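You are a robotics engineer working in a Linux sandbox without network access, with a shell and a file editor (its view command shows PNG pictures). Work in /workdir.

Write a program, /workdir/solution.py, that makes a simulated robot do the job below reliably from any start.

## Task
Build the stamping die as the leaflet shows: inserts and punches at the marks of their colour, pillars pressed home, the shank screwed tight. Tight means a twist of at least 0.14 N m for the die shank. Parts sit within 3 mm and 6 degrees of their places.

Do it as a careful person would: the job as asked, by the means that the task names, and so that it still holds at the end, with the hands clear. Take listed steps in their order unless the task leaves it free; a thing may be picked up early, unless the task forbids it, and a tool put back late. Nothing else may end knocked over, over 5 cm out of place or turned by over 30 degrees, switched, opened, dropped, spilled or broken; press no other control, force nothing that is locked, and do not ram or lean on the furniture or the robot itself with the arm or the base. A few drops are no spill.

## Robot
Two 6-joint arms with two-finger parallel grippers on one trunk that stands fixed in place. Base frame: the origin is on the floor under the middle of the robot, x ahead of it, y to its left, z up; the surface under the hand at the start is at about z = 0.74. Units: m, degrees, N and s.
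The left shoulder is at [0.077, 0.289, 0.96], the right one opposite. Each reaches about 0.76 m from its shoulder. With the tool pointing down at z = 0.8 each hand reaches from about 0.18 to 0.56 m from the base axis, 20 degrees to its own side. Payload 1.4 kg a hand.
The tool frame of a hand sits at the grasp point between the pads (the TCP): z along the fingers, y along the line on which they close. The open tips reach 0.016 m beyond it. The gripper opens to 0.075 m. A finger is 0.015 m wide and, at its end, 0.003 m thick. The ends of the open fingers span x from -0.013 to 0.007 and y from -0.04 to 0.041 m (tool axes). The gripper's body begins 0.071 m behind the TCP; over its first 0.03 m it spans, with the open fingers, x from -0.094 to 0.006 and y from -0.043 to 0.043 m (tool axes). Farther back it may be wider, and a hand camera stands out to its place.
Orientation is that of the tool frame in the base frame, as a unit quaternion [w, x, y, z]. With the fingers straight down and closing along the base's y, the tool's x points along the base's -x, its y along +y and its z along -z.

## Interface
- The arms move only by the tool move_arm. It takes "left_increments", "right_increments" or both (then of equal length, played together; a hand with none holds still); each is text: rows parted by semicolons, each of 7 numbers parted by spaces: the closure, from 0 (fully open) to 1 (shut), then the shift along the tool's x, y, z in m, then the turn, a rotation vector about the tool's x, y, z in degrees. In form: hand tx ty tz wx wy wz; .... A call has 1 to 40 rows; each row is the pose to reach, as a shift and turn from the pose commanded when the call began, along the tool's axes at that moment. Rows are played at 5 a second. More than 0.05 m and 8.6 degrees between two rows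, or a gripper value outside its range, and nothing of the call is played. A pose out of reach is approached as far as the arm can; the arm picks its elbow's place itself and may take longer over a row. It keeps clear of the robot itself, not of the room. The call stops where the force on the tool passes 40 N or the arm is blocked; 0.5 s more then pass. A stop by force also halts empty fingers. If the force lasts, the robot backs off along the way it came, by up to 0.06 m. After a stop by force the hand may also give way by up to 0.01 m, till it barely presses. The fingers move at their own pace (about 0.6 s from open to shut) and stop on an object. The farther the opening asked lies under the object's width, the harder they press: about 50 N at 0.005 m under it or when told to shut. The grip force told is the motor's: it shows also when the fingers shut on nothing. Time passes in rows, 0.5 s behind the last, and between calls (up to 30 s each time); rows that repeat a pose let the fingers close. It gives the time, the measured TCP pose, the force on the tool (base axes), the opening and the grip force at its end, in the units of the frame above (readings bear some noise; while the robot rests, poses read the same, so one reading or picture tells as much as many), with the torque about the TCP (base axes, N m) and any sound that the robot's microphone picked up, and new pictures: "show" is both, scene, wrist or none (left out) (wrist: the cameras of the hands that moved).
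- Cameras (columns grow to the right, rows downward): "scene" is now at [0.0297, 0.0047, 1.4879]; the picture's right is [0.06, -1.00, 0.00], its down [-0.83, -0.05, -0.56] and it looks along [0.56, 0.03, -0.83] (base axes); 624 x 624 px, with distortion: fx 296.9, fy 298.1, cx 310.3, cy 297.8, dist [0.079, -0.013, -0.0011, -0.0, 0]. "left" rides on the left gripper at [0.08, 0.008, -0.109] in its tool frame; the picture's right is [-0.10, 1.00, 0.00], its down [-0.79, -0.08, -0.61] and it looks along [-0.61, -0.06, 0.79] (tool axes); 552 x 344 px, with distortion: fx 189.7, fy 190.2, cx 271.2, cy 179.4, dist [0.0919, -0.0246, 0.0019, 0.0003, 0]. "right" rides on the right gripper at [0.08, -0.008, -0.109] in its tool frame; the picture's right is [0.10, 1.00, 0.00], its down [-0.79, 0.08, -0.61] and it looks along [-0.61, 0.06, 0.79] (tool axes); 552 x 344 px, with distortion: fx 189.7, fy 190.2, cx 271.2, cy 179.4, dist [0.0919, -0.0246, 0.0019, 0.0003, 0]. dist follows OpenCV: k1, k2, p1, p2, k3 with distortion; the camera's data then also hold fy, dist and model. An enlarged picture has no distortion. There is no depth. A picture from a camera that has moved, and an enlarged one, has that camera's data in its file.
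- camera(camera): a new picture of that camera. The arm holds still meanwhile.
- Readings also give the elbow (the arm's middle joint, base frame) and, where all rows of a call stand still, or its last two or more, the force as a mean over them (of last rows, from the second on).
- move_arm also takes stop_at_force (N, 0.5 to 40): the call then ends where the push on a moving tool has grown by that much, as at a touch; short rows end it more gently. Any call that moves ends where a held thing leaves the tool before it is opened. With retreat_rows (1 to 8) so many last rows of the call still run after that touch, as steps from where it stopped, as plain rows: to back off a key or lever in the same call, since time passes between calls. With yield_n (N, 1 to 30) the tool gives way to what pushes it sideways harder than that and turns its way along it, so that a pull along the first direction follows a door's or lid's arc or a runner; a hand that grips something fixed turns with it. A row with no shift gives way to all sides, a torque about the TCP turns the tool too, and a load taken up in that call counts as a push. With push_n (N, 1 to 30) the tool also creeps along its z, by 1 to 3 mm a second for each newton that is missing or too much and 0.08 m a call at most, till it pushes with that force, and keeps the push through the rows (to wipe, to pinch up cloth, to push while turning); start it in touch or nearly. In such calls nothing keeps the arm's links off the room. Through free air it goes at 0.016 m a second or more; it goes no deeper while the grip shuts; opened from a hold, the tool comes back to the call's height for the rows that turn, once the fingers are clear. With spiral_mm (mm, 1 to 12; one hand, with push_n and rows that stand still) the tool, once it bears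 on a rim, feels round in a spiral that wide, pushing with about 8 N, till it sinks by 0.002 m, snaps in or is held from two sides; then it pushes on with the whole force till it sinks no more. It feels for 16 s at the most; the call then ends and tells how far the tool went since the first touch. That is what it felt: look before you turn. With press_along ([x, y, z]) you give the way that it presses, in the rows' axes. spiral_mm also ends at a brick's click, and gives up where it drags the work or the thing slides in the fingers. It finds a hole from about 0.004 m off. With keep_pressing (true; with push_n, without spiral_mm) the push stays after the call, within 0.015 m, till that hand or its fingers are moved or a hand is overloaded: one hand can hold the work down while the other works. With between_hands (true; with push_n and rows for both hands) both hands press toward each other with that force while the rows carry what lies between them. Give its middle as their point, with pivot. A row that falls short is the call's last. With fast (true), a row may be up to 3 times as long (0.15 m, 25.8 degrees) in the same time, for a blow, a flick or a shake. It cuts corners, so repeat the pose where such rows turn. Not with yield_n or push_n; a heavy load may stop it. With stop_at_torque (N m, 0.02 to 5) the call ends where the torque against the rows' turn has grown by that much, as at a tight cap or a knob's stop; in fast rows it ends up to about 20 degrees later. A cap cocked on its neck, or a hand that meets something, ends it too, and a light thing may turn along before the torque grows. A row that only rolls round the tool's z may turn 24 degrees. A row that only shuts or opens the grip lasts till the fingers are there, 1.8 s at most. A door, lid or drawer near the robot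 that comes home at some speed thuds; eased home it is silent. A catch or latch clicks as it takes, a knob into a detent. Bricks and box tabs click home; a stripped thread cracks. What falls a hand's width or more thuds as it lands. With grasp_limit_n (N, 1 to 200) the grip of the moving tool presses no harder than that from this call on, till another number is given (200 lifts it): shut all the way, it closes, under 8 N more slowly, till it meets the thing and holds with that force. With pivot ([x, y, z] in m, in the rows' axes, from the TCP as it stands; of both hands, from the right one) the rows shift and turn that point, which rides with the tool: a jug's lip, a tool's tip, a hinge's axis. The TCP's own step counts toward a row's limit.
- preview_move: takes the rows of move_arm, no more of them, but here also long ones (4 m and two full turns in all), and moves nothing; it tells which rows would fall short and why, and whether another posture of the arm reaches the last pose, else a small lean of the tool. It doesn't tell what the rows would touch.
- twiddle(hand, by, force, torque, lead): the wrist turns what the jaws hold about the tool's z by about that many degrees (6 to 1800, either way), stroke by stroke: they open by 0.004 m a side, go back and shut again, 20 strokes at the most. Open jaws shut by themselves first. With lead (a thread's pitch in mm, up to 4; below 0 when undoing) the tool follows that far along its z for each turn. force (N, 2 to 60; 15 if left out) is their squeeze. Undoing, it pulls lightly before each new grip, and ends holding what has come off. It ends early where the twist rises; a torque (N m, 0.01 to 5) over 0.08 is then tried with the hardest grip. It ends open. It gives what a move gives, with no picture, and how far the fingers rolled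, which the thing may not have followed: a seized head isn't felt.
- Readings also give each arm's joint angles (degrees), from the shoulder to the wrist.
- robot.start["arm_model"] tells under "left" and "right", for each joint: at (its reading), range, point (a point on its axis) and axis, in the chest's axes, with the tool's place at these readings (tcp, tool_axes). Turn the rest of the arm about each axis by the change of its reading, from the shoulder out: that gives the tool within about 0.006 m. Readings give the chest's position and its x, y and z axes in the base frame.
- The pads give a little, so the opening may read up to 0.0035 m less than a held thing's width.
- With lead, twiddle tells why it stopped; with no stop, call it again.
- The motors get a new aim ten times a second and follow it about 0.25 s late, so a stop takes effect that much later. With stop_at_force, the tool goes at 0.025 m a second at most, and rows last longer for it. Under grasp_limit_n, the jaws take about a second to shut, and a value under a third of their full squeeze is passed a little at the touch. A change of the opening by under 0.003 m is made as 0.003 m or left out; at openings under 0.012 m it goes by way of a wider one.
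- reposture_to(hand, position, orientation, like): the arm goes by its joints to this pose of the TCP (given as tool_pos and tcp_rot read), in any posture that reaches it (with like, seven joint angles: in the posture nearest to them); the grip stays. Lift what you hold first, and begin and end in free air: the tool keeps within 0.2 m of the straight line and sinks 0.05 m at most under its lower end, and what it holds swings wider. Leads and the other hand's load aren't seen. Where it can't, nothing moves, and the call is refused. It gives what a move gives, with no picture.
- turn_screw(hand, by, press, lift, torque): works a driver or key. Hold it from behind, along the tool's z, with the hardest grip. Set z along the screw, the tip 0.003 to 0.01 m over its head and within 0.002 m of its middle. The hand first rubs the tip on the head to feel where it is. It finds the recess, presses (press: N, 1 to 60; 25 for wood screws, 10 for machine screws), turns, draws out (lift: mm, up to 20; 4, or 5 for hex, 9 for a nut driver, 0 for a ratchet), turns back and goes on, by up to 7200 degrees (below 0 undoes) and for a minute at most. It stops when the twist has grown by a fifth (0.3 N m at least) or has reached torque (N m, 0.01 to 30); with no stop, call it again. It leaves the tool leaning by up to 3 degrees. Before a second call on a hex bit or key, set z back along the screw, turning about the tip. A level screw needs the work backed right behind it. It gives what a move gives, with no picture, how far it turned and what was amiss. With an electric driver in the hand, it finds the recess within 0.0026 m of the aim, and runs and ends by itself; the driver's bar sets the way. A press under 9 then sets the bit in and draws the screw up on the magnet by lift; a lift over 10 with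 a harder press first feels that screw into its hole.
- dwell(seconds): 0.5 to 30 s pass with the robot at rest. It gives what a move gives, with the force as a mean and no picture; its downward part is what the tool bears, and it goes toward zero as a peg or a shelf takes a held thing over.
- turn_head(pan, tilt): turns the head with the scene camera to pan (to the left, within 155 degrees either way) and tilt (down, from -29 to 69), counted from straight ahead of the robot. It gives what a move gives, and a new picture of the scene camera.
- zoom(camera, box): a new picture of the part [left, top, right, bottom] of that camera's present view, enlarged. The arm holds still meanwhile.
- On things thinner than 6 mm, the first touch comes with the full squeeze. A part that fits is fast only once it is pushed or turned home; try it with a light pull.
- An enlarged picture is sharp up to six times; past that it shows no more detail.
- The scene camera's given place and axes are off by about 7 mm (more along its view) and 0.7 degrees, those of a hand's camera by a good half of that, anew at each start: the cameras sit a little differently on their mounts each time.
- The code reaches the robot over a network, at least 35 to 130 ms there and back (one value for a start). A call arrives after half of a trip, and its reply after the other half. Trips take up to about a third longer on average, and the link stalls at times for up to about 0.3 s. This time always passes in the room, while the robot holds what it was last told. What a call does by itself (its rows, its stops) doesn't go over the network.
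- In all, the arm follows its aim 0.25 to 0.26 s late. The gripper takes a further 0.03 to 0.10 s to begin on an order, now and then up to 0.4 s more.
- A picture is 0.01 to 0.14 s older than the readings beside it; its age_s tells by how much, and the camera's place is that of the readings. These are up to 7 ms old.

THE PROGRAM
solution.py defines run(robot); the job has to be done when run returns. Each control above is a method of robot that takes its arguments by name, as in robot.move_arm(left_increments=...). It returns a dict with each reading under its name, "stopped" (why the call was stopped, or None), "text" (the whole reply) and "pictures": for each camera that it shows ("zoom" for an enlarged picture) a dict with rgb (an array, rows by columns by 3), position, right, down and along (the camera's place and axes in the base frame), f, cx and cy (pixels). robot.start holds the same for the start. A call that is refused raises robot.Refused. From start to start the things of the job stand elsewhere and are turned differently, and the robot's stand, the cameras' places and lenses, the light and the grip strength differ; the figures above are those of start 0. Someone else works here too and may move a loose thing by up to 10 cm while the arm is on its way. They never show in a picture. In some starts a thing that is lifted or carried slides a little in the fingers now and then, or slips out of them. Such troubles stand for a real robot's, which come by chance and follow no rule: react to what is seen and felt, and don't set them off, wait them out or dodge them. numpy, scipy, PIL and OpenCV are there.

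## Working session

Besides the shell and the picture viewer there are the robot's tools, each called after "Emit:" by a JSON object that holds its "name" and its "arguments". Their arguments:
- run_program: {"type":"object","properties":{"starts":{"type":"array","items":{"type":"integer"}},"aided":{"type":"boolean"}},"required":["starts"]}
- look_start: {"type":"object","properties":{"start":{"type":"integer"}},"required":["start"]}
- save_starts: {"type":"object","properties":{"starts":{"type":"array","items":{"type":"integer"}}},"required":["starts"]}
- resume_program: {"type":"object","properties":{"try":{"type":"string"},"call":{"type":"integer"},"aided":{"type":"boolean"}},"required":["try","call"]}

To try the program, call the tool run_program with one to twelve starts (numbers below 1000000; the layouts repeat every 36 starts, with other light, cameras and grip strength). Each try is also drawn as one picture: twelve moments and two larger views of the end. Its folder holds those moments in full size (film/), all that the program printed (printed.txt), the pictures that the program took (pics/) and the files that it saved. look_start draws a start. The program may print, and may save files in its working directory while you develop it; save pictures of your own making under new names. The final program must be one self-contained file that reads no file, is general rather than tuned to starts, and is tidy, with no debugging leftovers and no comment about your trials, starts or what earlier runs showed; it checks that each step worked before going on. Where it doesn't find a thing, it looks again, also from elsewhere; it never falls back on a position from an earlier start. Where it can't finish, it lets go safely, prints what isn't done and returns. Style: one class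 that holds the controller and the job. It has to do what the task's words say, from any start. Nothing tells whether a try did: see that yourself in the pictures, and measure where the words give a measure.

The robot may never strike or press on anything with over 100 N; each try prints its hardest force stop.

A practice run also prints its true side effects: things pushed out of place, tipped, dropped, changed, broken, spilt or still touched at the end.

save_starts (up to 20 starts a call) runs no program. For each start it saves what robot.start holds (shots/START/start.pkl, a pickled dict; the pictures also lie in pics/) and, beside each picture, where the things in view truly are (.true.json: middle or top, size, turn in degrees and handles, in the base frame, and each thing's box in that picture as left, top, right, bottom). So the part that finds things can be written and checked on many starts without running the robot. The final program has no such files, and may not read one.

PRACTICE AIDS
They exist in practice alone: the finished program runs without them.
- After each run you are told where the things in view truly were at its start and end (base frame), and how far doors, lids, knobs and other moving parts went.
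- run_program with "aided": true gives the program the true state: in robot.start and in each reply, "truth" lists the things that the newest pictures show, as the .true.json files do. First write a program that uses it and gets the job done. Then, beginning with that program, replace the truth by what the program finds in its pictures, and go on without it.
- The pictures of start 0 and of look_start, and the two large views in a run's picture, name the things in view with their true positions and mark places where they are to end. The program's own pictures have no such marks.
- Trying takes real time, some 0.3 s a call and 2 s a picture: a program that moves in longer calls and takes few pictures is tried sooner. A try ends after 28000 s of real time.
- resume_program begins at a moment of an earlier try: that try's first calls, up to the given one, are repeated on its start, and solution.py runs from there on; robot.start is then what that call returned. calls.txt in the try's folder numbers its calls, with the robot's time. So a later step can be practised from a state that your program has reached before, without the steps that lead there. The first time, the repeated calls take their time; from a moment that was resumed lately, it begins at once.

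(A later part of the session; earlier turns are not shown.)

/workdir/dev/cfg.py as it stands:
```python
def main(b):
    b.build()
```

```bash
cd /workdir; cat src/a_geometry.py src/b_shapes.py
```

```text
"""Builds the stamping die shown on the leaflet. Lengths are in mm, angles in degrees, forces in N."""

import itertools
from types import SimpleNamespace as Record

import cv2
import numpy as np
from scipy.optimize import least_squares, linear_sum_assignment
from scipy.spatial import ConvexHull
from scipy.spatial.transform import Rotation

inv = np.linalg.inv
norm = np.linalg.norm
TABLE = 740.0
UP = np.array([0.0, 0.0, 1.0])


# ---------------------------------------------------------------- poses (4 x 4, or stacks of them)

def motion(vector):
    """The pose made of a shift and a rotation vector."""
    vector = np.asarray(vector, float)
    flat = vector.reshape(-1, 6)
    pose = np.tile(np.eye(4), (len(flat), 1, 1))
    pose[:, :3, :3] = Rotation.from_rotvec(np.radians(flat[:, 3:])).as_matrix()
    pose[:, :3, 3] = flat[:, :3]
    return pose.reshape(vector.shape[:-1] + (4, 4))


def vector_of(pose):
    """The inverse of motion."""
    spin = Rotation.from_matrix(pose[..., :3, :3].reshape(-1, 3, 3)).as_rotvec()
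    return np.concatenate([pose[..., :3, 3], np.degrees(spin).reshape(pose.shape[:-2] + (3,))], -1)


def at(x=0.0, y=0.0, z=0.0, roll=0.0, pitch=0.0, yaw=0.0):
    """A shift and a turn about one of the axes."""
    return motion(np.stack(np.broadcast_arrays(x, y, z, roll, pitch, yaw), -1))


def carry(pose, points):
    return np.asarray(points, float) @ np.swapaxes(pose[..., :3, :3], -1, -2) + pose[..., None, :3, 3]


def heading(pose):
    return np.degrees(np.arctan2(pose[1, 0], pose[0, 0]))


def unit(vectors):
    return vectors / np.maximum(norm(vectors, axis=-1, keepdims=True), 1e-9)


# ---------------------------------------------------------------- arm kinematics

SHOULDERS = {"left": np.array([60.0, 300.0, 960.0]), "right": np.array([60.0, -300.0, 960.0])}
JOINT_LOW = np.array([-140, -84, 24, -84, -80, -113])
JOINT_HIGH = np.array([140, 114, 170, 84, 80, 113])
JOINT_AXES = (2, 1, 1, 1, 0, 2)
LINKS = np.array([[0, 0, 0], [20, 0, 0], [0, 0, 264], [-60, 0, 245], [0, 0, 74], [0, 0, 0], [44, 0, 166.3]])


def frames(hand, joints):
    """The frames of the six joints and, last, of the tool."""
    joints = np.asarray(joints, float)
    chain = [at(*SHOULDERS[hand])]
    for index, axis in enumerate(JOINT_AXES):
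        step = np.zeros(joints.shape)
        step[..., :3], step[..., 3 + axis] = LINKS[index], joints[..., index]
        chain.append(chain[-1] @ motion(step))
    return chain[1:] + [chain[-1] @ at(*LINKS[-1])]


def forward(hand, joints):
    return frames(hand, joints)[-1]


def inverse(hand, pose):
    """Joint angles for tool poses, elbow up; NaN where the arm is too short."""
    across, along = pose[..., :3, 0], pose[..., :3, 2]
    wrist = pose[..., :3, 3] - pose[..., :3, :3] @ LINKS[-1] - SHOULDERS[hand]
    swing = np.arctan2(wrist[..., 1], wrist[..., 0])
    outward = np.stack([np.cos(swing), np.sin(swing), 0 * swing], -1)
    pitch = np.arctan2((along * outward).sum(-1), -along[..., 2])
    radius = np.hypot(wrist[..., 0], wrist[..., 1]) - LINKS[1, 0] - LINKS[4, 2] * np.sin(pitch)
    height = wrist[..., 2] + LINKS[4, 2] * np.cos(pitch)
    upper, fore, span = LINKS[2, 2], norm(LINKS[3]), np.hypot(radius, height)
    with np.errstate(invalid="ignore"):
        lift = np.arctan2(radius, height) - np.arccos((upper**2 + span**2 - fore**2) / (2 * upper * span))
        elbow = np.arccos((span**2 - upper**2 - fore**2) / (2 * upper * fore)) - np.arctan2(*LINKS[3, ::2])
        lean = -np.arcsin((along * np.cross(UP, outward)).sum(-1))
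    back = -outward * np.cos(pitch)[..., None] - UP * np.sin(pitch)[..., None]
    roll = np.arctan2((np.cross(back, across) * along).sum(-1), (back * across).sum(-1))
    return np.degrees(np.stack([swing, lift, elbow, np.pi - pitch - lift - elbow, lean, roll], -1))


def slack(joints):
    """The distance to the nearest joint limit; negative beyond it or out of reach."""
    return np.nan_to_num(np.minimum(joints - JOINT_LOW, JOINT_HIGH - joints).min(-1), nan=-99)


def jacobian(hand, joints):
    """Shift of the tool (mm) and its turn (rad) for each radian of each joint."""
    chain = frames(hand, joints)
    axes = np.stack([frame[..., :3, axis] for frame, axis in zip(chain, JOINT_AXES)], -2)
    arms = np.stack([chain[-1][..., :3, 3] - frame[..., :3, 3] for frame in chain[:-1]], -2)
    return np.concatenate([np.cross(axes, arms), axes], -1)


def pointing(yaw, tilt):
    """Fingers down, closing across the heading yaw, and leaning forward by tilt."""
    return at(yaw=yaw) @ at(pitch=180 - np.asarray(tilt, float))


# ---------------------------------------------------------------- shapes
# A shape has convex solids (to hide things and to collide with), edges (point, direction)
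# and spots of known colour (point, normal, colour). Its origin is the middle of its underside.

COLOURS = ("table", "red", "yellow", "blue", "grey", "black", "bronze")


def outline(length, width, radius, z=0.0, centre=(0, 0)):
    """The corners of a rounded rectangle; a circle where the radius is half the width."""
    arc = np.radians(np.linspace(0, 90, 9 if radius > 4.5 else 3))
    quarters = [np.c_[sx * (length / 2 - radius) + radius * np.cos(arc + k * np.pi / 2),
                      sy * (width / 2 - radius) + radius * np.sin(arc + k * np.pi / 2), 0 * arc]
                for k, (sx, sy) in enumerate([(1, 1), (-1, 1), (-1, -1), (1, -1)])]
    return np.vstack(quarters) + [*centre, z]


def trace(corners, step):
    """Points and directions at even steps round a closed polygon."""
    sides = np.roll(corners, -1, 0) - corners
    ends = np.cumsum(norm(sides, axis=1))
    count = max(int(ends[-1] / step), 8)
    way = (np.arange(count) + 0.5) * ends[-1] / count
    side = np.searchsorted(ends, way)
    directions = unit(sides[side])
    return np.c_[corners[side] + sides[side] - directions * (ends[side] - way)[:, None], directions]


def solid(corners, crisp=True):
    """A convex body; its silhouette is a usable edge if it is crisp."""
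    planes = np.unique(ConvexHull(corners).equations.round(3), axis=0)
    if len(planes) > 18:
        angles = np.arange(16) * np.pi / 8
        normals = np.vstack([np.c_[np.cos(angles), np.sin(angles), 0 * angles], UP, -UP])
        planes = np.c_[normals, -(corners @ normals.T).max(0)]
    return Record(solids=[Record(corners=corners, planes=planes, crisp=crisp)])


def rim(length, width, radius, z, centre=(0, 0)):
    return Record(edges=[trace(outline(length, width, radius, z, centre), 1.0 + length / 60)])


def spots(colour, length, width, radius, z, centre=(0, 0), facing=0):
    """A ring of spots on a level face, or on one that faces outward (1) or inward (-1)."""
    ring = trace(outline(length, width, radius, z, centre), (length + width) / 12 + 1)
    normals = facing * np.cross(ring[:, 3:], UP) if facing else np.tile(UP, (len(ring), 1))
    return Record(spots=[np.c_[ring[:, :3], normals, np.full(len(ring), COLOURS.index(colour))]])


def join(*pieces):
    return Record(**{key: [item for piece in pieces for item in getattr(piece, key, [])]
                     for key in ("solids", "edges", "spots")})


def block(length, width, radius, low, high, top=None, side=None, bevel=0.0, centre=(0, 0), crisp=True):
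    """An upright prism with the colours of its top and sides; bare metal sides have none."""
    face = (length - 2 * bevel, width - 2 * bevel, max(radius - bevel, 0))
    corners = [outline(*face, high, centre)] + [outline(length, width, radius, z, centre) for z in (low, high - bevel)]
    inset = min(width / 10, 2.5)
    pieces = [solid(np.vstack(corners), crisp)]
    if top:
        pieces.append(spots(top, face[0] - 2 * inset, face[1] - 2 * inset, max(face[2] - inset, 0), high, centre))
    if side:
        pieces += [spots(side, length, width, radius, low + (high - low) * share, centre, 1) for share in (0.25, 0.75)]
    return join(*pieces)


def patch(colour, length, width, z, centre):
    return join(rim(length, width, 0.8, z, centre), spots(colour, length * 0.7, width * 0.4, 0, z, centre))


def halo(length, width, radius, high, gap=3.0):
    """The table that shows round a thing: beyond its top and before its foot."""
    ring = (length + 2 * gap, width + 2 * gap, radius + gap)
    return join(spots("table", *ring, high, facing=-1), spots("table", *ring, 0, facing=1))


STATIONS = (-39, -13, 13, 39)
MARKS = ("red", "yellow", "blue", "grey")
MARK_ROW = -37.1
POSTS = (-66, 66)
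SLOTS = (-22.1, 22.1)
RACK_PLACES = (-126, -84, -42, 0, 42, 84, 126)
FINGER = np.array([(15, -6.7, 2.7), (-12.2, -26.3, 7.5), (-40, -46, 19), (-68, -66, 25)])  # z, back edge, thickness


def plate(colour, thickness, mouth, openings, side=None):
    return join(block(166, 56, 4, 0, thickness, colour, side, crisp=bool(side)), rim(165.4, 55.4, 4, thickness),
                *[rim(mouth, mouth, mouth / 2, thickness, (x, 0)) for x in POSTS], *openings, halo(166, 56, 4, thickness))


def insert(colour):
    return join(block(21, 25, 1.2, 0, 17, crisp=False), block(21.3, 25.3, 1.2, 17, 25, side=colour, bevel=0.7),
                *[patch(colour, 19, 5.3, 25, (0, y)) for y in (-8.9, 8.9)], halo(21, 25, 1.2, 25))


def punch(colour):
    return join(block(9, 13, 1, 0, 55, crisp=False), block(15.25, 19.3, 1, 55, 67, colour, colour, bevel=0.3),
                rim(14.8, 18.9, 1, 67))


def fingers(opening):
    """Both fingers in the tool's frame, each a thin tip on a thick root, with their outlines."""
    pieces = []
    for side in (-1, 1):
        def corner(level, back, outer):
            z, rear, thickness = FINGER[level]
            return [rear if back else 6, side * (opening / 2 + outer * thickness), z]

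        for levels in ((0, 1), (1, 2, 3)):
            pieces.append(solid(np.array([corner(*key) for key in itertools.product(levels, (0, 1), (0, 1))]), False))
        line = [corner(*key) for key in ((1, 1, 0), (0, 1, 0), (0, 0, 0), (0, 0, 1), (1, 0, 1), (2, 0, 1))]
        pieces.append(Record(edges=[trace(np.array(line + line[-2:0:-1]), 2.0)]))
    return join(*pieces)


def wedge(half_width, *profile):
    return solid(np.array([(x, y, z) for x, z in profile for y in (-half_width, half_width)], float))


def leaflet():
    """A board that leans back from its lower edge, with the prop behind it."""
    board = at(pitch=-60)
    corners = np.vstack([carry(board, outline(305, 428, 0, 0, (152.5, 0))), outline(170, 428, 0, 0, (85, 0))])
    paper = carry(board, trace(outline(60, 420, 0, 0, (34, 0)), 20)[:, :3])
    table = [(-6, y, 0) for y in range(-200, 201, 20)] + [(x, y, 0) for x in range(0, 40, 5) for y in (-222, 222)]
    marks = [np.c_[points, np.tile([*UP, COLOURS.index(colour)], (len(points), 1))]
             for points, colour in ((paper, "grey"), (table, "table"))]
    return join(solid(corners), Record(spots=marks))


def skin(shape, step):
    """Points all over the surfaces of a shape's solids, about a step apart."""
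    points = []
    for piece in shape.solids:
        for triangle in piece.corners[ConvexHull(piece.corners).simplices]:
            count = int(np.ptp(triangle, axis=0).max() / step) + 1
            shares = [(i, j, count - i - j) for i in range(count + 1) for j in range(count + 1 - i)]
            points.append(np.array(shares) / count @ triangle)
    points = np.vstack(points)
    return points[np.unique(np.round(points / (0.7 * step)), axis=0, return_index=True)[1]]


def clearance(points, bodies, enough=25.0):
    """The smallest gap between the points and the bodies, up to enough."""
    points = points.reshape(-1, 3)
    gap = enough
    for shape, pose in bodies:
        corners = carry(pose, np.vstack([piece.corners for piece in shape.solids]))
        near = points[points[:, 2] < corners[:, 2].max() + enough]
        near = carry(inv(pose), near[((near > corners.min(0) - enough) & (near < corners.max(0) + enough)).all(1)])
        for piece in shape.solids:
            gap = (near @ piece.planes[:, :3].T + piece.planes[:, 3]).max(1).min(initial=gap)
    return gap


PUNCH_SLOTS = [rim(11.3, 15.3, 1.2, 10, (x, 0)) for x in STATIONS]
SHAPES = {
    "shoe": join(block(196, 92, 4, 0, 24, "grey", crisp=False), rim(195.3, 91.2, 4, 24), halo(196, 92, 4, 24),
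                 *[rim(23, 27.2, 2, 24, (x, 0)) for x in STATIONS],
                 *[rim(102.2, 12.3, 2, 24, (0, y)) for y in SLOTS],
                 *[rim(15.8, 15.8, 7.9, 24, (x, 0)) for x in POSTS],
                 *[rim(15.8, 8.9, 0.8, 24, (x, MARK_ROW)) for x in STATIONS]),
    "rack": join(block(294, 30, 1.5, 4, 32, "grey", "grey", bevel=0.5), block(294, 46, 2, 0, 4), halo(294, 46, 2, 4)),
    "leaflet": leaflet(),
    "guide": join(block(100, 10, 0.5, 0, 28, "black", "black"), rim(99.6, 9.6, 0.5, 28), halo(100, 10, 0, 28)),
    "pillar": join(block(14, 14, 7, 0, 116, bevel=2), rim(10, 10, 5, 116)),
    "stripper": plate("grey", 10, 17, PUNCH_SLOTS),
    "holder": plate("black", 10, 23.5, PUNCH_SLOTS, "black"),
    "top plate": plate("blue", 14, 17, [rim(12.8, 12.8, 6.4, 14)], "blue"),
    "spring": join(block(25.5, 25.5, 12.75, 0, 32, "red", "red"), rim(15.2, 15.2, 7.6, 32), halo(26, 26, 13, 32)),
    "bush": join(block(28, 28, 14, 0, 3.5, "bronze"), block(21, 21, 10.5, 3.5, 22, "bronze", bevel=1.2),
                 rim(15.4, 15.4, 7.7, 22), rim(28, 28, 14, 3.5), halo(28, 28, 14, 3.5)),
    "shank": join(block(10, 10, 5, 0, 11, crisp=False), block(27.5, 27.5, 13.75, 11, 26, side="black"),
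                  block(20, 20, 10, 26, 48, bevel=1.5), rim(17, 17, 8.5, 48)),
    **{colour + " insert": insert(colour) for colour in MARKS},
    **{colour + " punch": punch(colour) for colour in MARKS},
}
PALM = join(block(100, 92, 10, -130, -69, centre=(-44, 0)), block(76, 76, 38, -205, -130, centre=(-44, 0)),
            wedge(22, (66, -96), (98, -109), (98, -122), (75, -145), (6, -140), (6, -112)))
PALM_SKIN = skin(PALM, 12)
CROSSBAR = block(244, 880, 5, 805, 852, centre=(42, 0)), at()
# The robot refuses poses in which this hull of the hand enters this hull of the trunk.
HULL = skin(join(block(82, 104, 1, -72, -38, centre=(-42, 0)), block(66, 66, 33, -205, -110, centre=(-44, 0)),
                 wedge(1, (69, -106), (89, -111), (71, -142), (20, -115))), 14)
TRUNK = join(block(264, 884, 8, 795, 860, centre=(42, 0)),
             *[block(142, 142, 71, 873, 1011, centre=shoulder[:2]) for shoulder in SHOULDERS.values()]), at()
```

```bash
cd /workdir; cat src/e_look.py; cat dev/harness.py; cat dev/trace.py; cat dev/sm dev/tt
```

```text
    # ---- looking

    def camera(self, name, source):
        """The true pose of a camera, from its given pose or from the joints of its arm."""
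        return source @ self.scene_error if name == "scene" else self.tool(name, source) @ self.arms[name].eye

    def look(self, camera, points, margin=0):
        """An enlarged view that takes in the points and a margin round them."""
        lens = self.lenses[camera]
        local = carry(inv(self.camera(camera, self.scene_pose if camera == "scene" else self.joints(camera))), points)
        local = np.vstack([local + [margin, margin, 0], local - [margin, margin, 0]])
        flat = local[:, :2] / np.maximum(local[:, 2:], 20)
        bend = 1 + lens["dist"][0] * np.minimum((flat**2).sum(1, keepdims=True), 1.5)
        size = np.array(lens["size"])
        pixels = np.clip(lens["f"] * flat * bend + [lens["cx"], lens["cy"]], 0, size)
        half = size / 2 * np.clip((np.ptp(pixels, axis=0) / size).max() * 1.1, 1 / 6, 1)
        middle = np.clip((pixels.min(0) + pixels.max(0)) / 2, half, size - half)
        box = [int(value) for value in np.r_[middle - half, middle + half].round()]
        picture = self.robot.zoom(camera=camera, box=box)["pictures"]["zoom"]
        if camera == "scene":
            source = camera_pose(picture)
            own = [CROSSBAR] + [(PALM, self.tool(hand)) for hand in self.arms]
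        else:
            source = inverse(camera, camera_pose(picture) @ inv(self.arms[camera].mount))
            own = [(shape, self.tool(camera, source)) for shape in (fingers(self.width(camera)), Record(solids=PALM.solids[:1]))]
        return make_view(picture["rgb"], self.camera(camera, source), picture["f"], (picture["cx"], picture["cy"]),
                         camera=camera, source=source, own=own)

    def panorama(self):
        """One sharp view of the bench, pieced together from enlarged scene pictures."""
        tiles = [self.look("scene", outline(560, 470, 0, TABLE, (460, y))) for y in (-340, 120, 580)]
        whole = Record(**vars(tiles[1]))
        whole.focal, whole.centre = 850.0, np.zeros(2)
        border = project(whole, outline(640, 1420, 0, TABLE, (480, 120)))
        whole.centre = -border.min(0)
        size = tuple(int(value) for value in np.ptp(border, axis=0))
        rgb = np.zeros((*size[::-1], 3), np.uint8)
        for tile in tiles[::2] + tiles[1:2]:
            zoom = whole.focal / tile.focal
            warp = np.c_[zoom * np.eye(2), whole.centre - zoom * tile.centre]
            cv2.warpAffine(tile.rgb, warp, size, rgb, cv2.INTER_LINEAR, cv2.BORDER_TRANSPARENT)
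        return make_view(rgb, whole.pose, whole.focal, whole.centre, camera="scene", source=whole.source, own=whole.own)

    def detect(self, view, kind, others, low, high, spread=RESTING):
        """The best match for a thing that stands on the table between two corners, or None."""
        shape, others = SHAPES[kind], others + view.own
        maps = masked_maps(view, others)
        found = search(view, maps, shape, low, high, HEADINGS.get(kind, range(0, 180, 15)))
        matches = []
        for score, pose in found[:4]:
            if score > max(0.85 * found[0][0], 0.5):
                fit = align(view, [(shape, pose)], others, pose, spread)
                fit.pose = fit.move @ pose
                fit.merit = likeness(view, maps, shape, fit.pose) + fit.support
                matches.append(fit)
        return max([fit for fit in matches if fit.support > 0.35], key=lambda fit: fit.merit, default=None)

    def spot(self, view, part, reach, spread=RESTING):
        """The match for a part near where it is thought to be, turned as little as its symmetry allows."""
        place = part.pose[:2, 3]
        fit = self.detect(view, part.kind, self.obstacles(part), place - reach, place + reach, spread)
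        if fit is None or fit.merit < 1.15:
            return None
        if abs((heading(fit.pose) - heading(part.pose) + 180) % 360 - 180) > 90 and part.kind != "shoe":
            fit.pose = fit.pose @ at(yaw=180)
            fit.information = fit.information * np.outer(*[[-1, -1, 1, -1, -1, 1]] * 2)
        return fit

    def locate(self, view, parts, low=BENCH[0], high=BENCH[1]):
        """Searches the view for those of the parts whose place is unknown, the clearest matches first."""
        for least in (1.35, 1.15):
            for part in parts:
                if part.pose is None:
                    fit = self.detect(view, part.kind, self.obstacles(), low, high, SCENE_SPREAD)
                    if fit and fit.merit > least:
                        part.pose = grounded(fit.pose, view)

    def viewpoint(self, hand, point, bearing, tilt, distance):
        """A tool pose from which the hand's camera looks at the point."""
        reach = point - SHOULDERS[hand]
        pose = pointing(np.degrees(np.arctan2(reach[1], reach[0])) + bearing, tilt)
        return at(*(point - carry(pose @ self.arms[hand].eye, [distance * unit(np.array([0, -0.35, 1]))])[0])) @ pose

    def visit(self, hand, point, wanted):
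        """Brings the hand's camera as near as it can to the wanted bearing, tilt and distance from the point."""
        options = np.array(list(itertools.product(range(-90, 91, 15), range(-40, 41, 10), range(190, 400, 30))))
        points, obstacles = self.hand_skin(hand), self.obstacles()
        for option in options[np.argsort(norm((options - wanted) / [30, 15, 50], axis=1))]:
            pose = self.viewpoint(hand, point, *option)
            joints = self.joints_for(hand, pose)
            if slack(joints) > 5 and self.room(hand, joints, points, obstacles, TABLE + 40) > 22:
                self.travel(hand, pose)
                return True
        return False

    # ---- learning the errors of arms and cameras

    def learn_eye(self, hand):
        """Finds the hand's camera relative to the fingers that it sees."""
        arm, bodies = self.arms[hand], [(fingers(self.width(hand)), self.tool(hand))]
        view = self.look(hand, carry(self.tool(hand), outline(40, 110, 0, 0)))
        fit = align(view, bodies, [], view.pose, (4, 4, 4, 0.4, 0.4, 0.4))
        if fit.support > 0.5:
            arm.eye = inv(self.tool(hand)) @ inv(fit.move) @ self.tool(hand) @ arm.eye
        return fit.support > 0.5

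    def note(self, view, part, fit):
        if fit is None:
            return
        covariance = inv(fit.information + 1e-3 * np.eye(6)) + np.diag(np.square([0.7, 0.7, 0.7, 0.2, 0.2, 0.2]))
        self.sightings.append(Record(camera=view.camera, source=view.source, part=self.parts.index(part),
                                     seen=inv(view.pose) @ fit.pose, weight=np.linalg.cholesky(inv(covariance)).T))

    def adjust(self):
        """Fits the errors of joints, tools and scene camera, and the sighted parts' places, to all sightings."""
        sighted = sorted({sighting.part for sighting in self.sightings})
        spread = np.r_[ARM_SPREAD, ARM_SPREAD, 5, 5, 8, 0.6, 0.6, 0.6]
        places = {index: self.parts[index].pose for index in sighted}

        def misfit(values):
            for (hand, arm), (base, joints, tip) in zip(self.arms.items(), values[:36].reshape(2, 3, 6)):
                arm.base = at(*SHOULDERS[hand]) @ motion(base + BASE_LEAN) @ at(*-SHOULDERS[hand])
                arm.offsets, arm.tip = joints, motion(tip)
            self.scene_error = motion(values[36:42])
            for index, (x, y, yaw) in zip(sighted, values[42:].reshape(-1, 3)):
                self.parts[index].pose = places[index] @ at(x, y, yaw=yaw)
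            return np.concatenate([values[:42] / spread] + [
                sighting.weight @ vector_of(inv(self.camera(sighting.camera, sighting.source) @ sighting.seen)
                                            @ self.parts[sighting.part].pose) for sighting in self.sightings])

        misfit(least_squares(misfit, np.zeros(42 + 3 * len(sighted)), loss="soft_l1", f_scale=2, ftol=1e-4).x)

    def calibrate(self, overview):
        """Looks at the shoe and at things to the sides with each hand from several sides."""
        self.sightings = []
        self.note(overview, self.shoe, self.spot(overview, self.shoe, 15, SCENE_SPREAD))
        loose = [part for part in self.parts if part.kind in LOOSE and part.pose is not None]
        for hand, shoulder in SHOULDERS.items():
            self.use(hand)
            plan = [(self.shoe, 0, 0), (self.shoe, -60, 10), (self.shoe, 60, -10)]
            for place, tilt in (((480, 0), 25), ((250, shoulder[1] / 2), 0)):
                part = min(loose, key=lambda part: norm(part.pose[:2, 3] - shoulder[:2] - place) - 3 * HANDLING[part.kind].width)
                self.note(overview, part, self.spot(overview, part, 15, SCENE_SPREAD))
                plan.append((part, 0, tilt))
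            knows_eye, seen = False, 0
            for part, bearing, tilt in plan:
                if self.visit(hand, part.pose[:3, 3], (bearing, tilt, 220 if seen else 280)):
                    knows_eye = knows_eye or self.learn_eye(hand)
                    view = self.look(hand, corners_of([body(part)]), 20 if seen else 45)
                    fit = self.spot(view, part, 20 if seen else 60, (4, 4, 5, 1, 1, 3) if seen else (6, 6, 12, 3, 3, 4))
                    if fit:
                        self.note(view, part, fit)
                        self.adjust()
                        seen += 1
            if seen < 2 or not knows_eye:
                raise Trouble(f"the {hand} arm could not be calibrated")

    # ---- taking stock

    def read_rack(self, view):
        """Tells which part stands at which place of the rack."""
        places = self.rack.pose @ at(np.array(RACK_PLACES, float))
        scores = np.array([[likeness(view, view.colours, SHAPES[kind], place @ at(z=RACKED[kind])) if kind != "pillar" else 0.4
                            for place in places] for kind in ("pillar", *RACKED)])
        kinds = ("pillar", *RACKED)
        for row, column in zip(*linear_sum_assignment(scores, maximize=True)):
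            self.parts.append(Part(kinds[row], places[column] @ at(z=RACKED[kinds[row]]), "racked"))

    def read_marks(self, view):
        """Tells the station of each colour from the marks on the shoe."""
        patches = carry(self.shoe.pose @ at(np.array(STATIONS, float), MARK_ROW, 24), outline(8, 3, 0))
        shares = [read_maps(view.colours, COLOURS.index(colour), project(view, patches)).mean(1) for colour in MARKS]
        rows, columns = linear_sum_assignment(shares, maximize=True)
        self.stations = {MARKS[row]: STATIONS[column] for row, column in zip(rows, columns)}
        return np.array(shares)[rows, columns].min()

    def map_mat(self, view):
        """Maps how far each place on the bench is from the mat's edge and from what is fixed on it."""
        axes = [np.arange(low, high, GRID) for low, high in zip(*BENCH)]
        pixels = project(view, np.stack(np.meshgrid(*axes, [TABLE], indexing="ij"), -1)[:, :, 0])
        movable = cover(view, [body(part) for part in self.parts if part.kind in HANDLING and part.state == "loose"
                               and part.pose is not None], 10)
        mat = read_maps(((view.colours[0] > 0.5) | movable)[None], 0, pixels) & inside(view, pixels)
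        mat = cv2.medianBlur(mat.astype(np.uint8), 3)
        _, regions, sizes, _ = cv2.connectedComponentsWithStats(mat, connectivity=4)
        mat = np.pad(regions[1:-1, 1:-1] == 1 + sizes[1:, cv2.CC_STAT_AREA].argmax(), 1)
        self.mat = GRID * cv2.distanceTransform(mat.astype(np.uint8), cv2.DIST_L2, 3)

    def inland(self, points):
        return read_maps(self.mat[None], 0, ((points[..., :2] - BENCH[0]) / GRID)[..., ::-1]).min(-1)

    def seek(self, parts):
        """Looks for missing parts with the hands' cameras, first where the scene camera cannot see."""
        behind = self.shoe.pose[:2, 3] + (110, 0)
        for place in [(175, y) for y in range(-480, 760, 200)] + [behind + (0, y) for y in (-90, 90)]:
            if all(part.pose is not None for part in parts):
                break
            hand = "left" if place[1] > 0 else "right"
            self.use(hand)
            if self.visit(hand, np.r_[place, TABLE], (0, 0, 280)):
                view = self.look(hand, outline(200, 320, 0, TABLE, place))
                self.locate(view, parts, np.subtract(place, (70, 130)), np.add(place, (70, 130)))

    def take_stock(self, view):
        """Finds anew all loose things whose place the view shows."""
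        loose = [part for part in self.parts if part.state == "loose" and part is not self.shoe]
        for part in loose:
            if part.pose is not None and not hidden(corners_of([body(part)]), view.pose[:3, 3], view.own, 0).any():
                part.pose = None
        self.locate(view, loose)

    def survey(self):
        """Finds everything on the bench, and calibrates on the way."""
        self.turn_head(self.random.uniform(-4, 4) * self.failures)
        self.calibrate(self.overlook())
        view = self.overlook()
        if self.read_marks(view) < 0.5:
            raise Trouble("the marks on the shoe cannot be read")
        self.map_mat(view)
        self.seek(self.parts)

    def overlook(self):
        """Finds all that the scene camera shows, from scratch."""
        self.use(None)
        view = self.panorama()
        self.parts = [part for part in self.parts if part.state != "racked"]
        for part in self.parts:
            part.pose = None
        self.locate(view, self.parts)
        if self.shoe.pose is None or self.rack.pose is None:
            raise Trouble("the shoe or the rack is not to be seen")
        self.read_rack(view)
        return view

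    def turn_head(self, pan):
        self.reading = self.robot.turn_head(pan=pan, tilt=55)
        self.scene_pose = camera_pose(self.reading["pictures"]["scene"])


"""dev wrapper: logs replies and fits, pickles the state at checkpoints, resumes from one."""
import sys,os,pickle,time,traceback,importlib
sys.path.insert(0,'/workdir/dev')
import lib
from lib import *
class Spy:
    def __init__(s,robot,n=0): s._r=robot; s.start=robot.start; s.Refused=robot.Refused; s.n=n; s.log=[]
    def __getattr__(s,name):
        f=getattr(s._r,name)
        def call(**k):
            s.n+=1; r=f(**k)
            d={a:b for a,b in r.items() if a not in('pictures','truth')}; d.update(n=s.n,call=name,args=k,aims={h:a.aim.copy() for h,a in G.b.arms.items()})
            s.log.append(d)
            if r.get('truth'):
                for t in (r['truth']['things'] if isinstance(r['truth'],dict) else r['truth']): G.truth.setdefault(t['name'],[]); G.truth[t['name']]=[u for u in G.truth[t['name']] if u['n']==s.n]+[dict(t,n=s.n)]
            X=[l for l in r['text'].split('\n') if not l.startswith(('left_','right_','time','chest','head','left joints','right joints'))]
            if X and name not in('zoom','turn_head'): tr('TEXT',name,' | '.join(X)[:400])
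            return r
        return call
class G: fits=[]; views=[]; b=None; truth={}
_align=lib.align
def align(view,bodies,others,pivot,spread):
    r=_align(view,bodies,others,pivot,spread)
    if not hasattr(view,'no'):
        view.no=len(G.views); G.views.append(dict(jpg=cv2.imencode('.jpg',view.rgb[:,:,::-1],[1,97])[1],focal=view.focal,centre=view.centre,camera=view.camera,source=view.source,call=G.b.robot.n))
    G.fits.append(dict(view=view.no,pose=view.pose.copy(),bodies=bodies,others=others,pivot=pivot,spread=spread,move=r.move,support=r.support,by=sys._getframe(1).f_code.co_name))
    return r
lib.align=align
def say(*a):
    print(f'[{G.b.robot.n} t{G.b.reading["time_s"]:.0f} f{len(G.fits)}]',*[np.round(x,2) if isinstance(x,(float,np.floating)) else x for x in a],flush=True)
lib.say=say
def checkpoint(b=None):
    b=G.b; pickle.dump({k:v for k,v in vars(b).items() if k!='robot'},open(f'state_{b.robot.n}.pkl','wb'))
lib.checkpoint=checkpoint
def truth(*names):
    sh=G.truth['die shoe'][-1]; S=at(*np.array(sh['centre'][:2])*1000,740,yaw=sh['yaw'])
    for k,T in G.truth.items():
        for t in T:
            if any(n in k for n in names): say('TRUE',k,'n',t['n'],carry(inv(S),[np.array(t['centre'])*1000])[0].round(1),'size',np.array(t['size'])*1000,'z',np.array(t['foot_top_z'])*1000-740,'yaw',t['yaw']-sh['yaw'],'tilt',t['tilt'],{a:b for a,b in t.items() if a not in('name','centre','size','yaw','tilt','foot_top_z','box','n')})
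lib.truth=truth
TR=None
def tr(*a):
    TR.write(f'[{G.b.robot.n} t{G.b.reading["time_s"]:.0f} f{len(G.fits)}] '+' '.join(str(np.round(x,2) if isinstance(x,(float,np.floating)) else x) for x in a)+'\n'); TR.flush()
def traced(name,fmt):
    if not hasattr(DieBuilder,name): return
    f=getattr(DieBuilder,name)
    def g(self,*a,**k):
        n=len(G.fits)
        try: r=f(self,*a,**k)
        except Trouble as e:
            if not hasattr(e,'told'): e.told=1; tr('!!',name,e)
            raise
        try:
            o=fmt(self,r,G.fits[n:],*a,**k)
            if o is not None: tr(name,*o)
        except Exception as e: tr(name,'fmt',repr(e))
        return r
    setattr(DieBuilder,name,g)
def fs(F): return [f"{vector_of(inv(f['pivot'])@f['move']@f['pivot']).round(1)} s{f['support']:.2f}" for f in F]
exec(open('/workdir/dev/trace.py').read())
def run(robot):
    global TR
    TR=open('trace.txt','w')
    cfg={}; exec(open('/workdir/dev/cfg.py').read(),vars(lib),cfg); t0=time.time()
    state=cfg.get('STATE')
    spy=Spy(robot,int(state.split('_')[-1][:-4]) if state else 0)
    if state:
        b=DieBuilder.__new__(DieBuilder); vars(b).update(pickle.load(open('/workdir/runs/'+state,'rb'))); b.robot=spy
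    else: b=DieBuilder(spy)
    G.b=b
    try: cfg['main'](b)
    except BaseException: traceback.print_exc(file=sys.stdout)
    finally:
        checkpoint(); pickle.dump(dict(log=spy.log,fits=G.fits,views=G.views),open('log.pkl','wb')); say('real',round(time.time()-t0),'cpu',round(time.process_time()))
def _g(b,r,F,h,goal,pace=8,force=None,free=True): return (' ',b.miss(h,goal).round(1),'' if free else 'C',round(b.tool(h)[2,3]-740,1))
traced('glide',_g)
traced('lean',lambda b,r,F,h,f:(f,b.tool(h)[:3,3].round(1),b.reading[h+'_contact_force']))
traced('plan',lambda b,r,F,p,*a,**k:r and (p.kind,r.hand,'cost',r.cost,'tilt',round(np.degrees(np.arccos(-r.grip[2,2]))),'open',r.opening))
traced('find_closely',lambda b,r,F,h,p:(p.kind,None if r is None else vector_of(inv(p.pose)@r).round(1),[round(f['support'],2) for f in F]))
traced('grasp',lambda b,r,F,p,pl:(p.kind,'w',b.width(pl.hand)))
traced('see_grip',lambda b,r,F,*a,**k:fs(F))
traced('travel',lambda b,r,F,h,g:(' ',b.miss(h,g).round(1),''))
traced('see_die',lambda b,r,F,*a,**k:fs(F))
traced('enter',lambda b,r,F,h,g,ht:(b.arms[h].held.kind,h,None if r is None else (inv(g)@r)[:3,3].round(1)))
traced('inspect',lambda b,r,F,h,p:(p.kind,r,*fs(F[-1:])))
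traced('shoe_way',lambda b,r,F:(b.shoe.pose[:2,3].round(),r.target[:2,3].round(),r.cost,[p.kind for p in r.blocking]))
for _n in('play','mount','set_aside'): traced(_n,lambda *a,**k:None)
def _press(b,r,F,h):
    arm=b.arms[h]; p=arm.held; o=[p.kind,r,repr(b.heard),-arm.force[2]]
    if G.diag:
        sh=SHAPES[p.kind]; v=b.look_at_die(h,(sh,b.tool(h)@arm.grip)); T=b.tool(h,v.source)
        f=_align(v,[body(q) for q in b.assembly()],[(sh,T@arm.grip)]+v.own,b.shoe.pose@at(z=40),(2.5,2.5,2.5,.6,.6,.5))
        seat=f.move@b.shoe.pose@p.seat; ah=unit(T[:3,0]*[1,1,0]); e=(T@arm.grip-seat)[:3,3]
        o+=['DIAG',h,np.array([e@ah,e@np.cross(UP,ah),e[2]]).round(1),'rot',vector_of(inv(seat)@T@arm.grip)[3:].round(1),round(f.support,2)]
    return o
G.diag=True
traced('press',_press)
traced('read_marks',lambda b,r,F,v:(r,b.stations))
traced('overlook',lambda b,r,F:([p.kind for p in b.parts if p.pose is None],[p.kind for p in b.parts if p.state=='racked']))
traced('review',lambda b,r,F:([p.kind for p in b.parts if p.pose is None],*fs(F[:1])))
traced('seek',lambda b,r,F,ps:([p.kind for p in ps if p.pose is None],len(F)))
traced('turn_shank',lambda b,r,F,h,s,p:(r,len(p),[round(d[h+'_torque'][2],2) for d in b.robot.log[-18:] if h+'_torque' in d]))
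traced('free_hands',lambda b,r,F:())
traced('regain',lambda b,r,F,h:(h,b.arms[h].lost))
_att=DieBuilder.attempt
def _attempt(b,step,*a):
    r=_att(b,step,*a); tr('== STEP',step.__name__,*a,r,'fail',b.failures); checkpoint(); return r
DieBuilder.attempt=_attempt
#!/bin/bash
# short summary of a run's oddities
for d in /workdir/runs/$1*; do echo "== $(basename $d)"; sed 's/np.float64//g; s/  */ /g' $d/trace.txt | grep -E "!!|enter .*(None|[1-9]\.[0-9]?)|inspect .* (None|-?[2-9]\.|[0-9][0-9]\.)|TEXT|overlook \['|review \['|seek \['|fmt|press [a-z ]* False" | grep -v "heard: snap\|inspect shank [3-6]" | cut -c1-${2:-170}; grep -A12 Traceback $d/printed.txt; done
#!/bin/bash
# trace of a run without the plain glides
d=$(ls -d /workdir/runs/$1* | head -1); grep -v "\(glide\|travel\) .*\] \( \|$\)\|lean \[0. 0. 0.\]" $d/trace.txt | sed 's/np.float64//g; s/  */ /g'; ls $d | grep state | tr '\n' ' '
```

```bash
cd /workdir; ls runs/032_start3; sed 's/np.float64//g; s/  */ /g' runs/032_start3/trace.txt | awk '/STEP fit_part 17/{f=1} f' | head -70 | cut -c1-220
```

```text
calls.txt
film
film.png
log.pkl
pics
printed.txt
solution.py
state_118.pkl
state_139.pkl
state_1509.pkl
state_1518.pkl
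state_169.pkl
state_195.pkl
state_227.pkl
state_252.pkl
state_271.pkl
state_299.pkl
state_318.pkl
state_343.pkl
state_365.pkl
state_388.pkl
state_41.pkl
state_416.pkl
state_444.pkl
state_466.pkl
state_493.pkl
state_516.pkl
state_75.pkl
state_99.pkl
trace.txt
[516 t939 f367] == STEP fit_part 17 True fail 0
[516 t939 f367] plan top plate left cost 0.11 tilt 5 open 74
[518 t950 f367] travel [-0.8 1.1 -0.1] 
[519 t954 f367] travel [-0.2 -0.6 -0.1] 
[520 t954 f370] find_closely top plate [-1. -1.5 0. 0. -0.3 -0.2] [(0.83), (0.83), (0.83)]
[521 t956 f370] glide [ 1. 1.2 -0.4] 35.1
[522 t958 f370] glide [ 1.2 -0.3 0.8] 19.4
[523 t959 f370] glide [-1.2 -0.4 -0.7] 17.9
[524 t960 f370] grasp top plate w 55.6
[525 t962 f370] glide [10.1 2. 18.3] 48.1
[528 t974 f370] travel [ 1.1 -1.2 15.8] 
[529 t974 f372] see_grip [ 0.2 0.1 -0.8 0.1 0.3 -0.2] s0.82 [ 0.2 0.1 -0.8 0.1 0.3 -0.2] s0.82
[529 t974 f373] see_die [-2.1 -3.2 -0.1 -0.2 -0.1 -0.5] s0.75
[530 t977 f373] glide [ 1.4 0.1 18.1] 174.9
[531 t979 f373] glide [ 1.7 -1.2 17.1] 166.0
[532 t980 f373] glide [ 1.8 -1.9 17. ] 160.9
[533 t982 f373] glide [ 2. -2.1 17.5] 161.4
[534 t983 f373] glide [ 1.2 -2.1 17.7] 161.6
[535 t985 f373] glide [ 2.6 -1.8 18.6] 162.5
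[536 t987 f373] glide [ 1.1 -1.3 15.8] C 145.7
[537 t989 f373] glide [ 2. -0.4 13. ] C 161.7
[538 t990 f373] glide [ 1.1 -1.1 15.9] 164.6
[539 t991 f373] glide [ 2.7 -1.3 18.3] 167.1
[540 t993 f373] glide [ 1.8 -2. 19.2] 167.9
[541 t996 f373] glide [ 2.3 -2.9 18.5] C 148.4
[542 t997 f373] glide [ 2. -0.7 17.5] C 169.0
[543 t998 f373] glide [ 1.6 -1.5 18.7] 170.2
[544 t1000 f373] glide [ 1. -1.5 17.3] 168.8
[545 t1001 f373] glide [ 1.5 -1.9 17.1] 168.6
[546 t1004 f373] glide [ 1.6 -2.3 17.9] C 147.8
[547 t1006 f373] glide [ 2.4 -1.4 15.3] C 166.1
[548 t1007 f373] glide [ 1.5 -2.4 16.9] 167.7
[549 t1008 f373] glide [ 0.2 -1.5 16.3] 167.1
[550 t1010 f373] glide [ 0.5 -2.2 15.4] 166.2
[551 t1012 f373] glide [ 1.9 -2.9 17.1] C 147.0
[552 t1014 f373] glide [ 3.2 -0.4 17.5] C 167.5
[553 t1015 f373] glide [ 1.5 -1.9 17.5] 167.5
[554 t1017 f373] glide [ 1.1 -2.2 15.4] 165.4
[555 t1018 f373] glide [ 2.1 -2.1 16.5] 166.5
[556 t1021 f373] glide [ 0.9 -2.4 15.9] C 145.8
[557 t1022 f373] glide [ 1.7 -1. 13.3] C 162.1
[558 t1024 f373] glide [ 1.7 -1.4 15.4] 164.3
[559 t1025 f373] glide [ 1.8 -0.6 17.6] 166.5
[560 t1026 f373] glide [ 2.2 -2. 20.1] 169.0
[561 t1029 f373] glide [ 1.8 -1.4 16.4] C 146.3
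[562 t1031 f373] glide [ 1.7 -1.3 17.6] C 167.0
[563 t1032 f373] glide [ 1.7 -1.3 16.8] 166.1
[564 t1034 f373] glide [ 2.2 -1.6 18.2] 167.5
[565 t1035 f373] glide [ 2.6 -1.4 18.2] 167.5
[566 t1038 f373] glide [ 1.7 -1.7 17.9] C 147.8
[567 t1039 f373] glide [ 1.6 -0.6 13.3] C 164.2
[568 t1040 f373] glide [ 1.7 -2.3 16.1] 167.0
[569 t1042 f373] glide [ 1.8 -2. 14.7] 165.5
[570 t1043 f373] glide [ 2.1 -2.1 16.7] 167.5
[571 t1046 f373] glide [ 1.7 -1.7 16.3] C 146.2
[572 t1048 f373] glide [ 2. 0.5 16.6] C 165.9
[573 t1049 f373] glide [ 3. -1.9 19.8] 169.0
[574 t1050 f373] glide [ 2.5 -1.8 17. ] 166.3
[575 t1052 f373] glide [ 0.8 -1.2 16.5] 165.7
[576 t1054 f373] glide [ 1.4 -1.5 17.5] C 147.4
[577 t1056 f373] glide [ 0.7 -0.6 17.5] C 168.0
[578 t1057 f373] glide [ 2.7 -2.8 18.9] 169.4
[579 t1059 f373] glide [ 1.8 -2.1 18.4] 168.9
[580 t1060 f373] glide [ 1.5 -2. 17. ] 167.4
[581 t1063 f373] glide [ 3. -1.3 18. ] C 147.9
[582 t1064 f373] glide [ 2.5 -1. 18.7] C 169.6
[583 t1066 f373] glide [ 2.1 -0.5 16.2] 167.1
[584 t1067 f373] glide [ 1.3 -2.3 17.4] 168.3
[585 t1069 f373] glide [ 0.8 -1.9 19.6] 170.5
[586 t1072 f373] glide [ 2.7 -1.9 17.4] C 147.3
```

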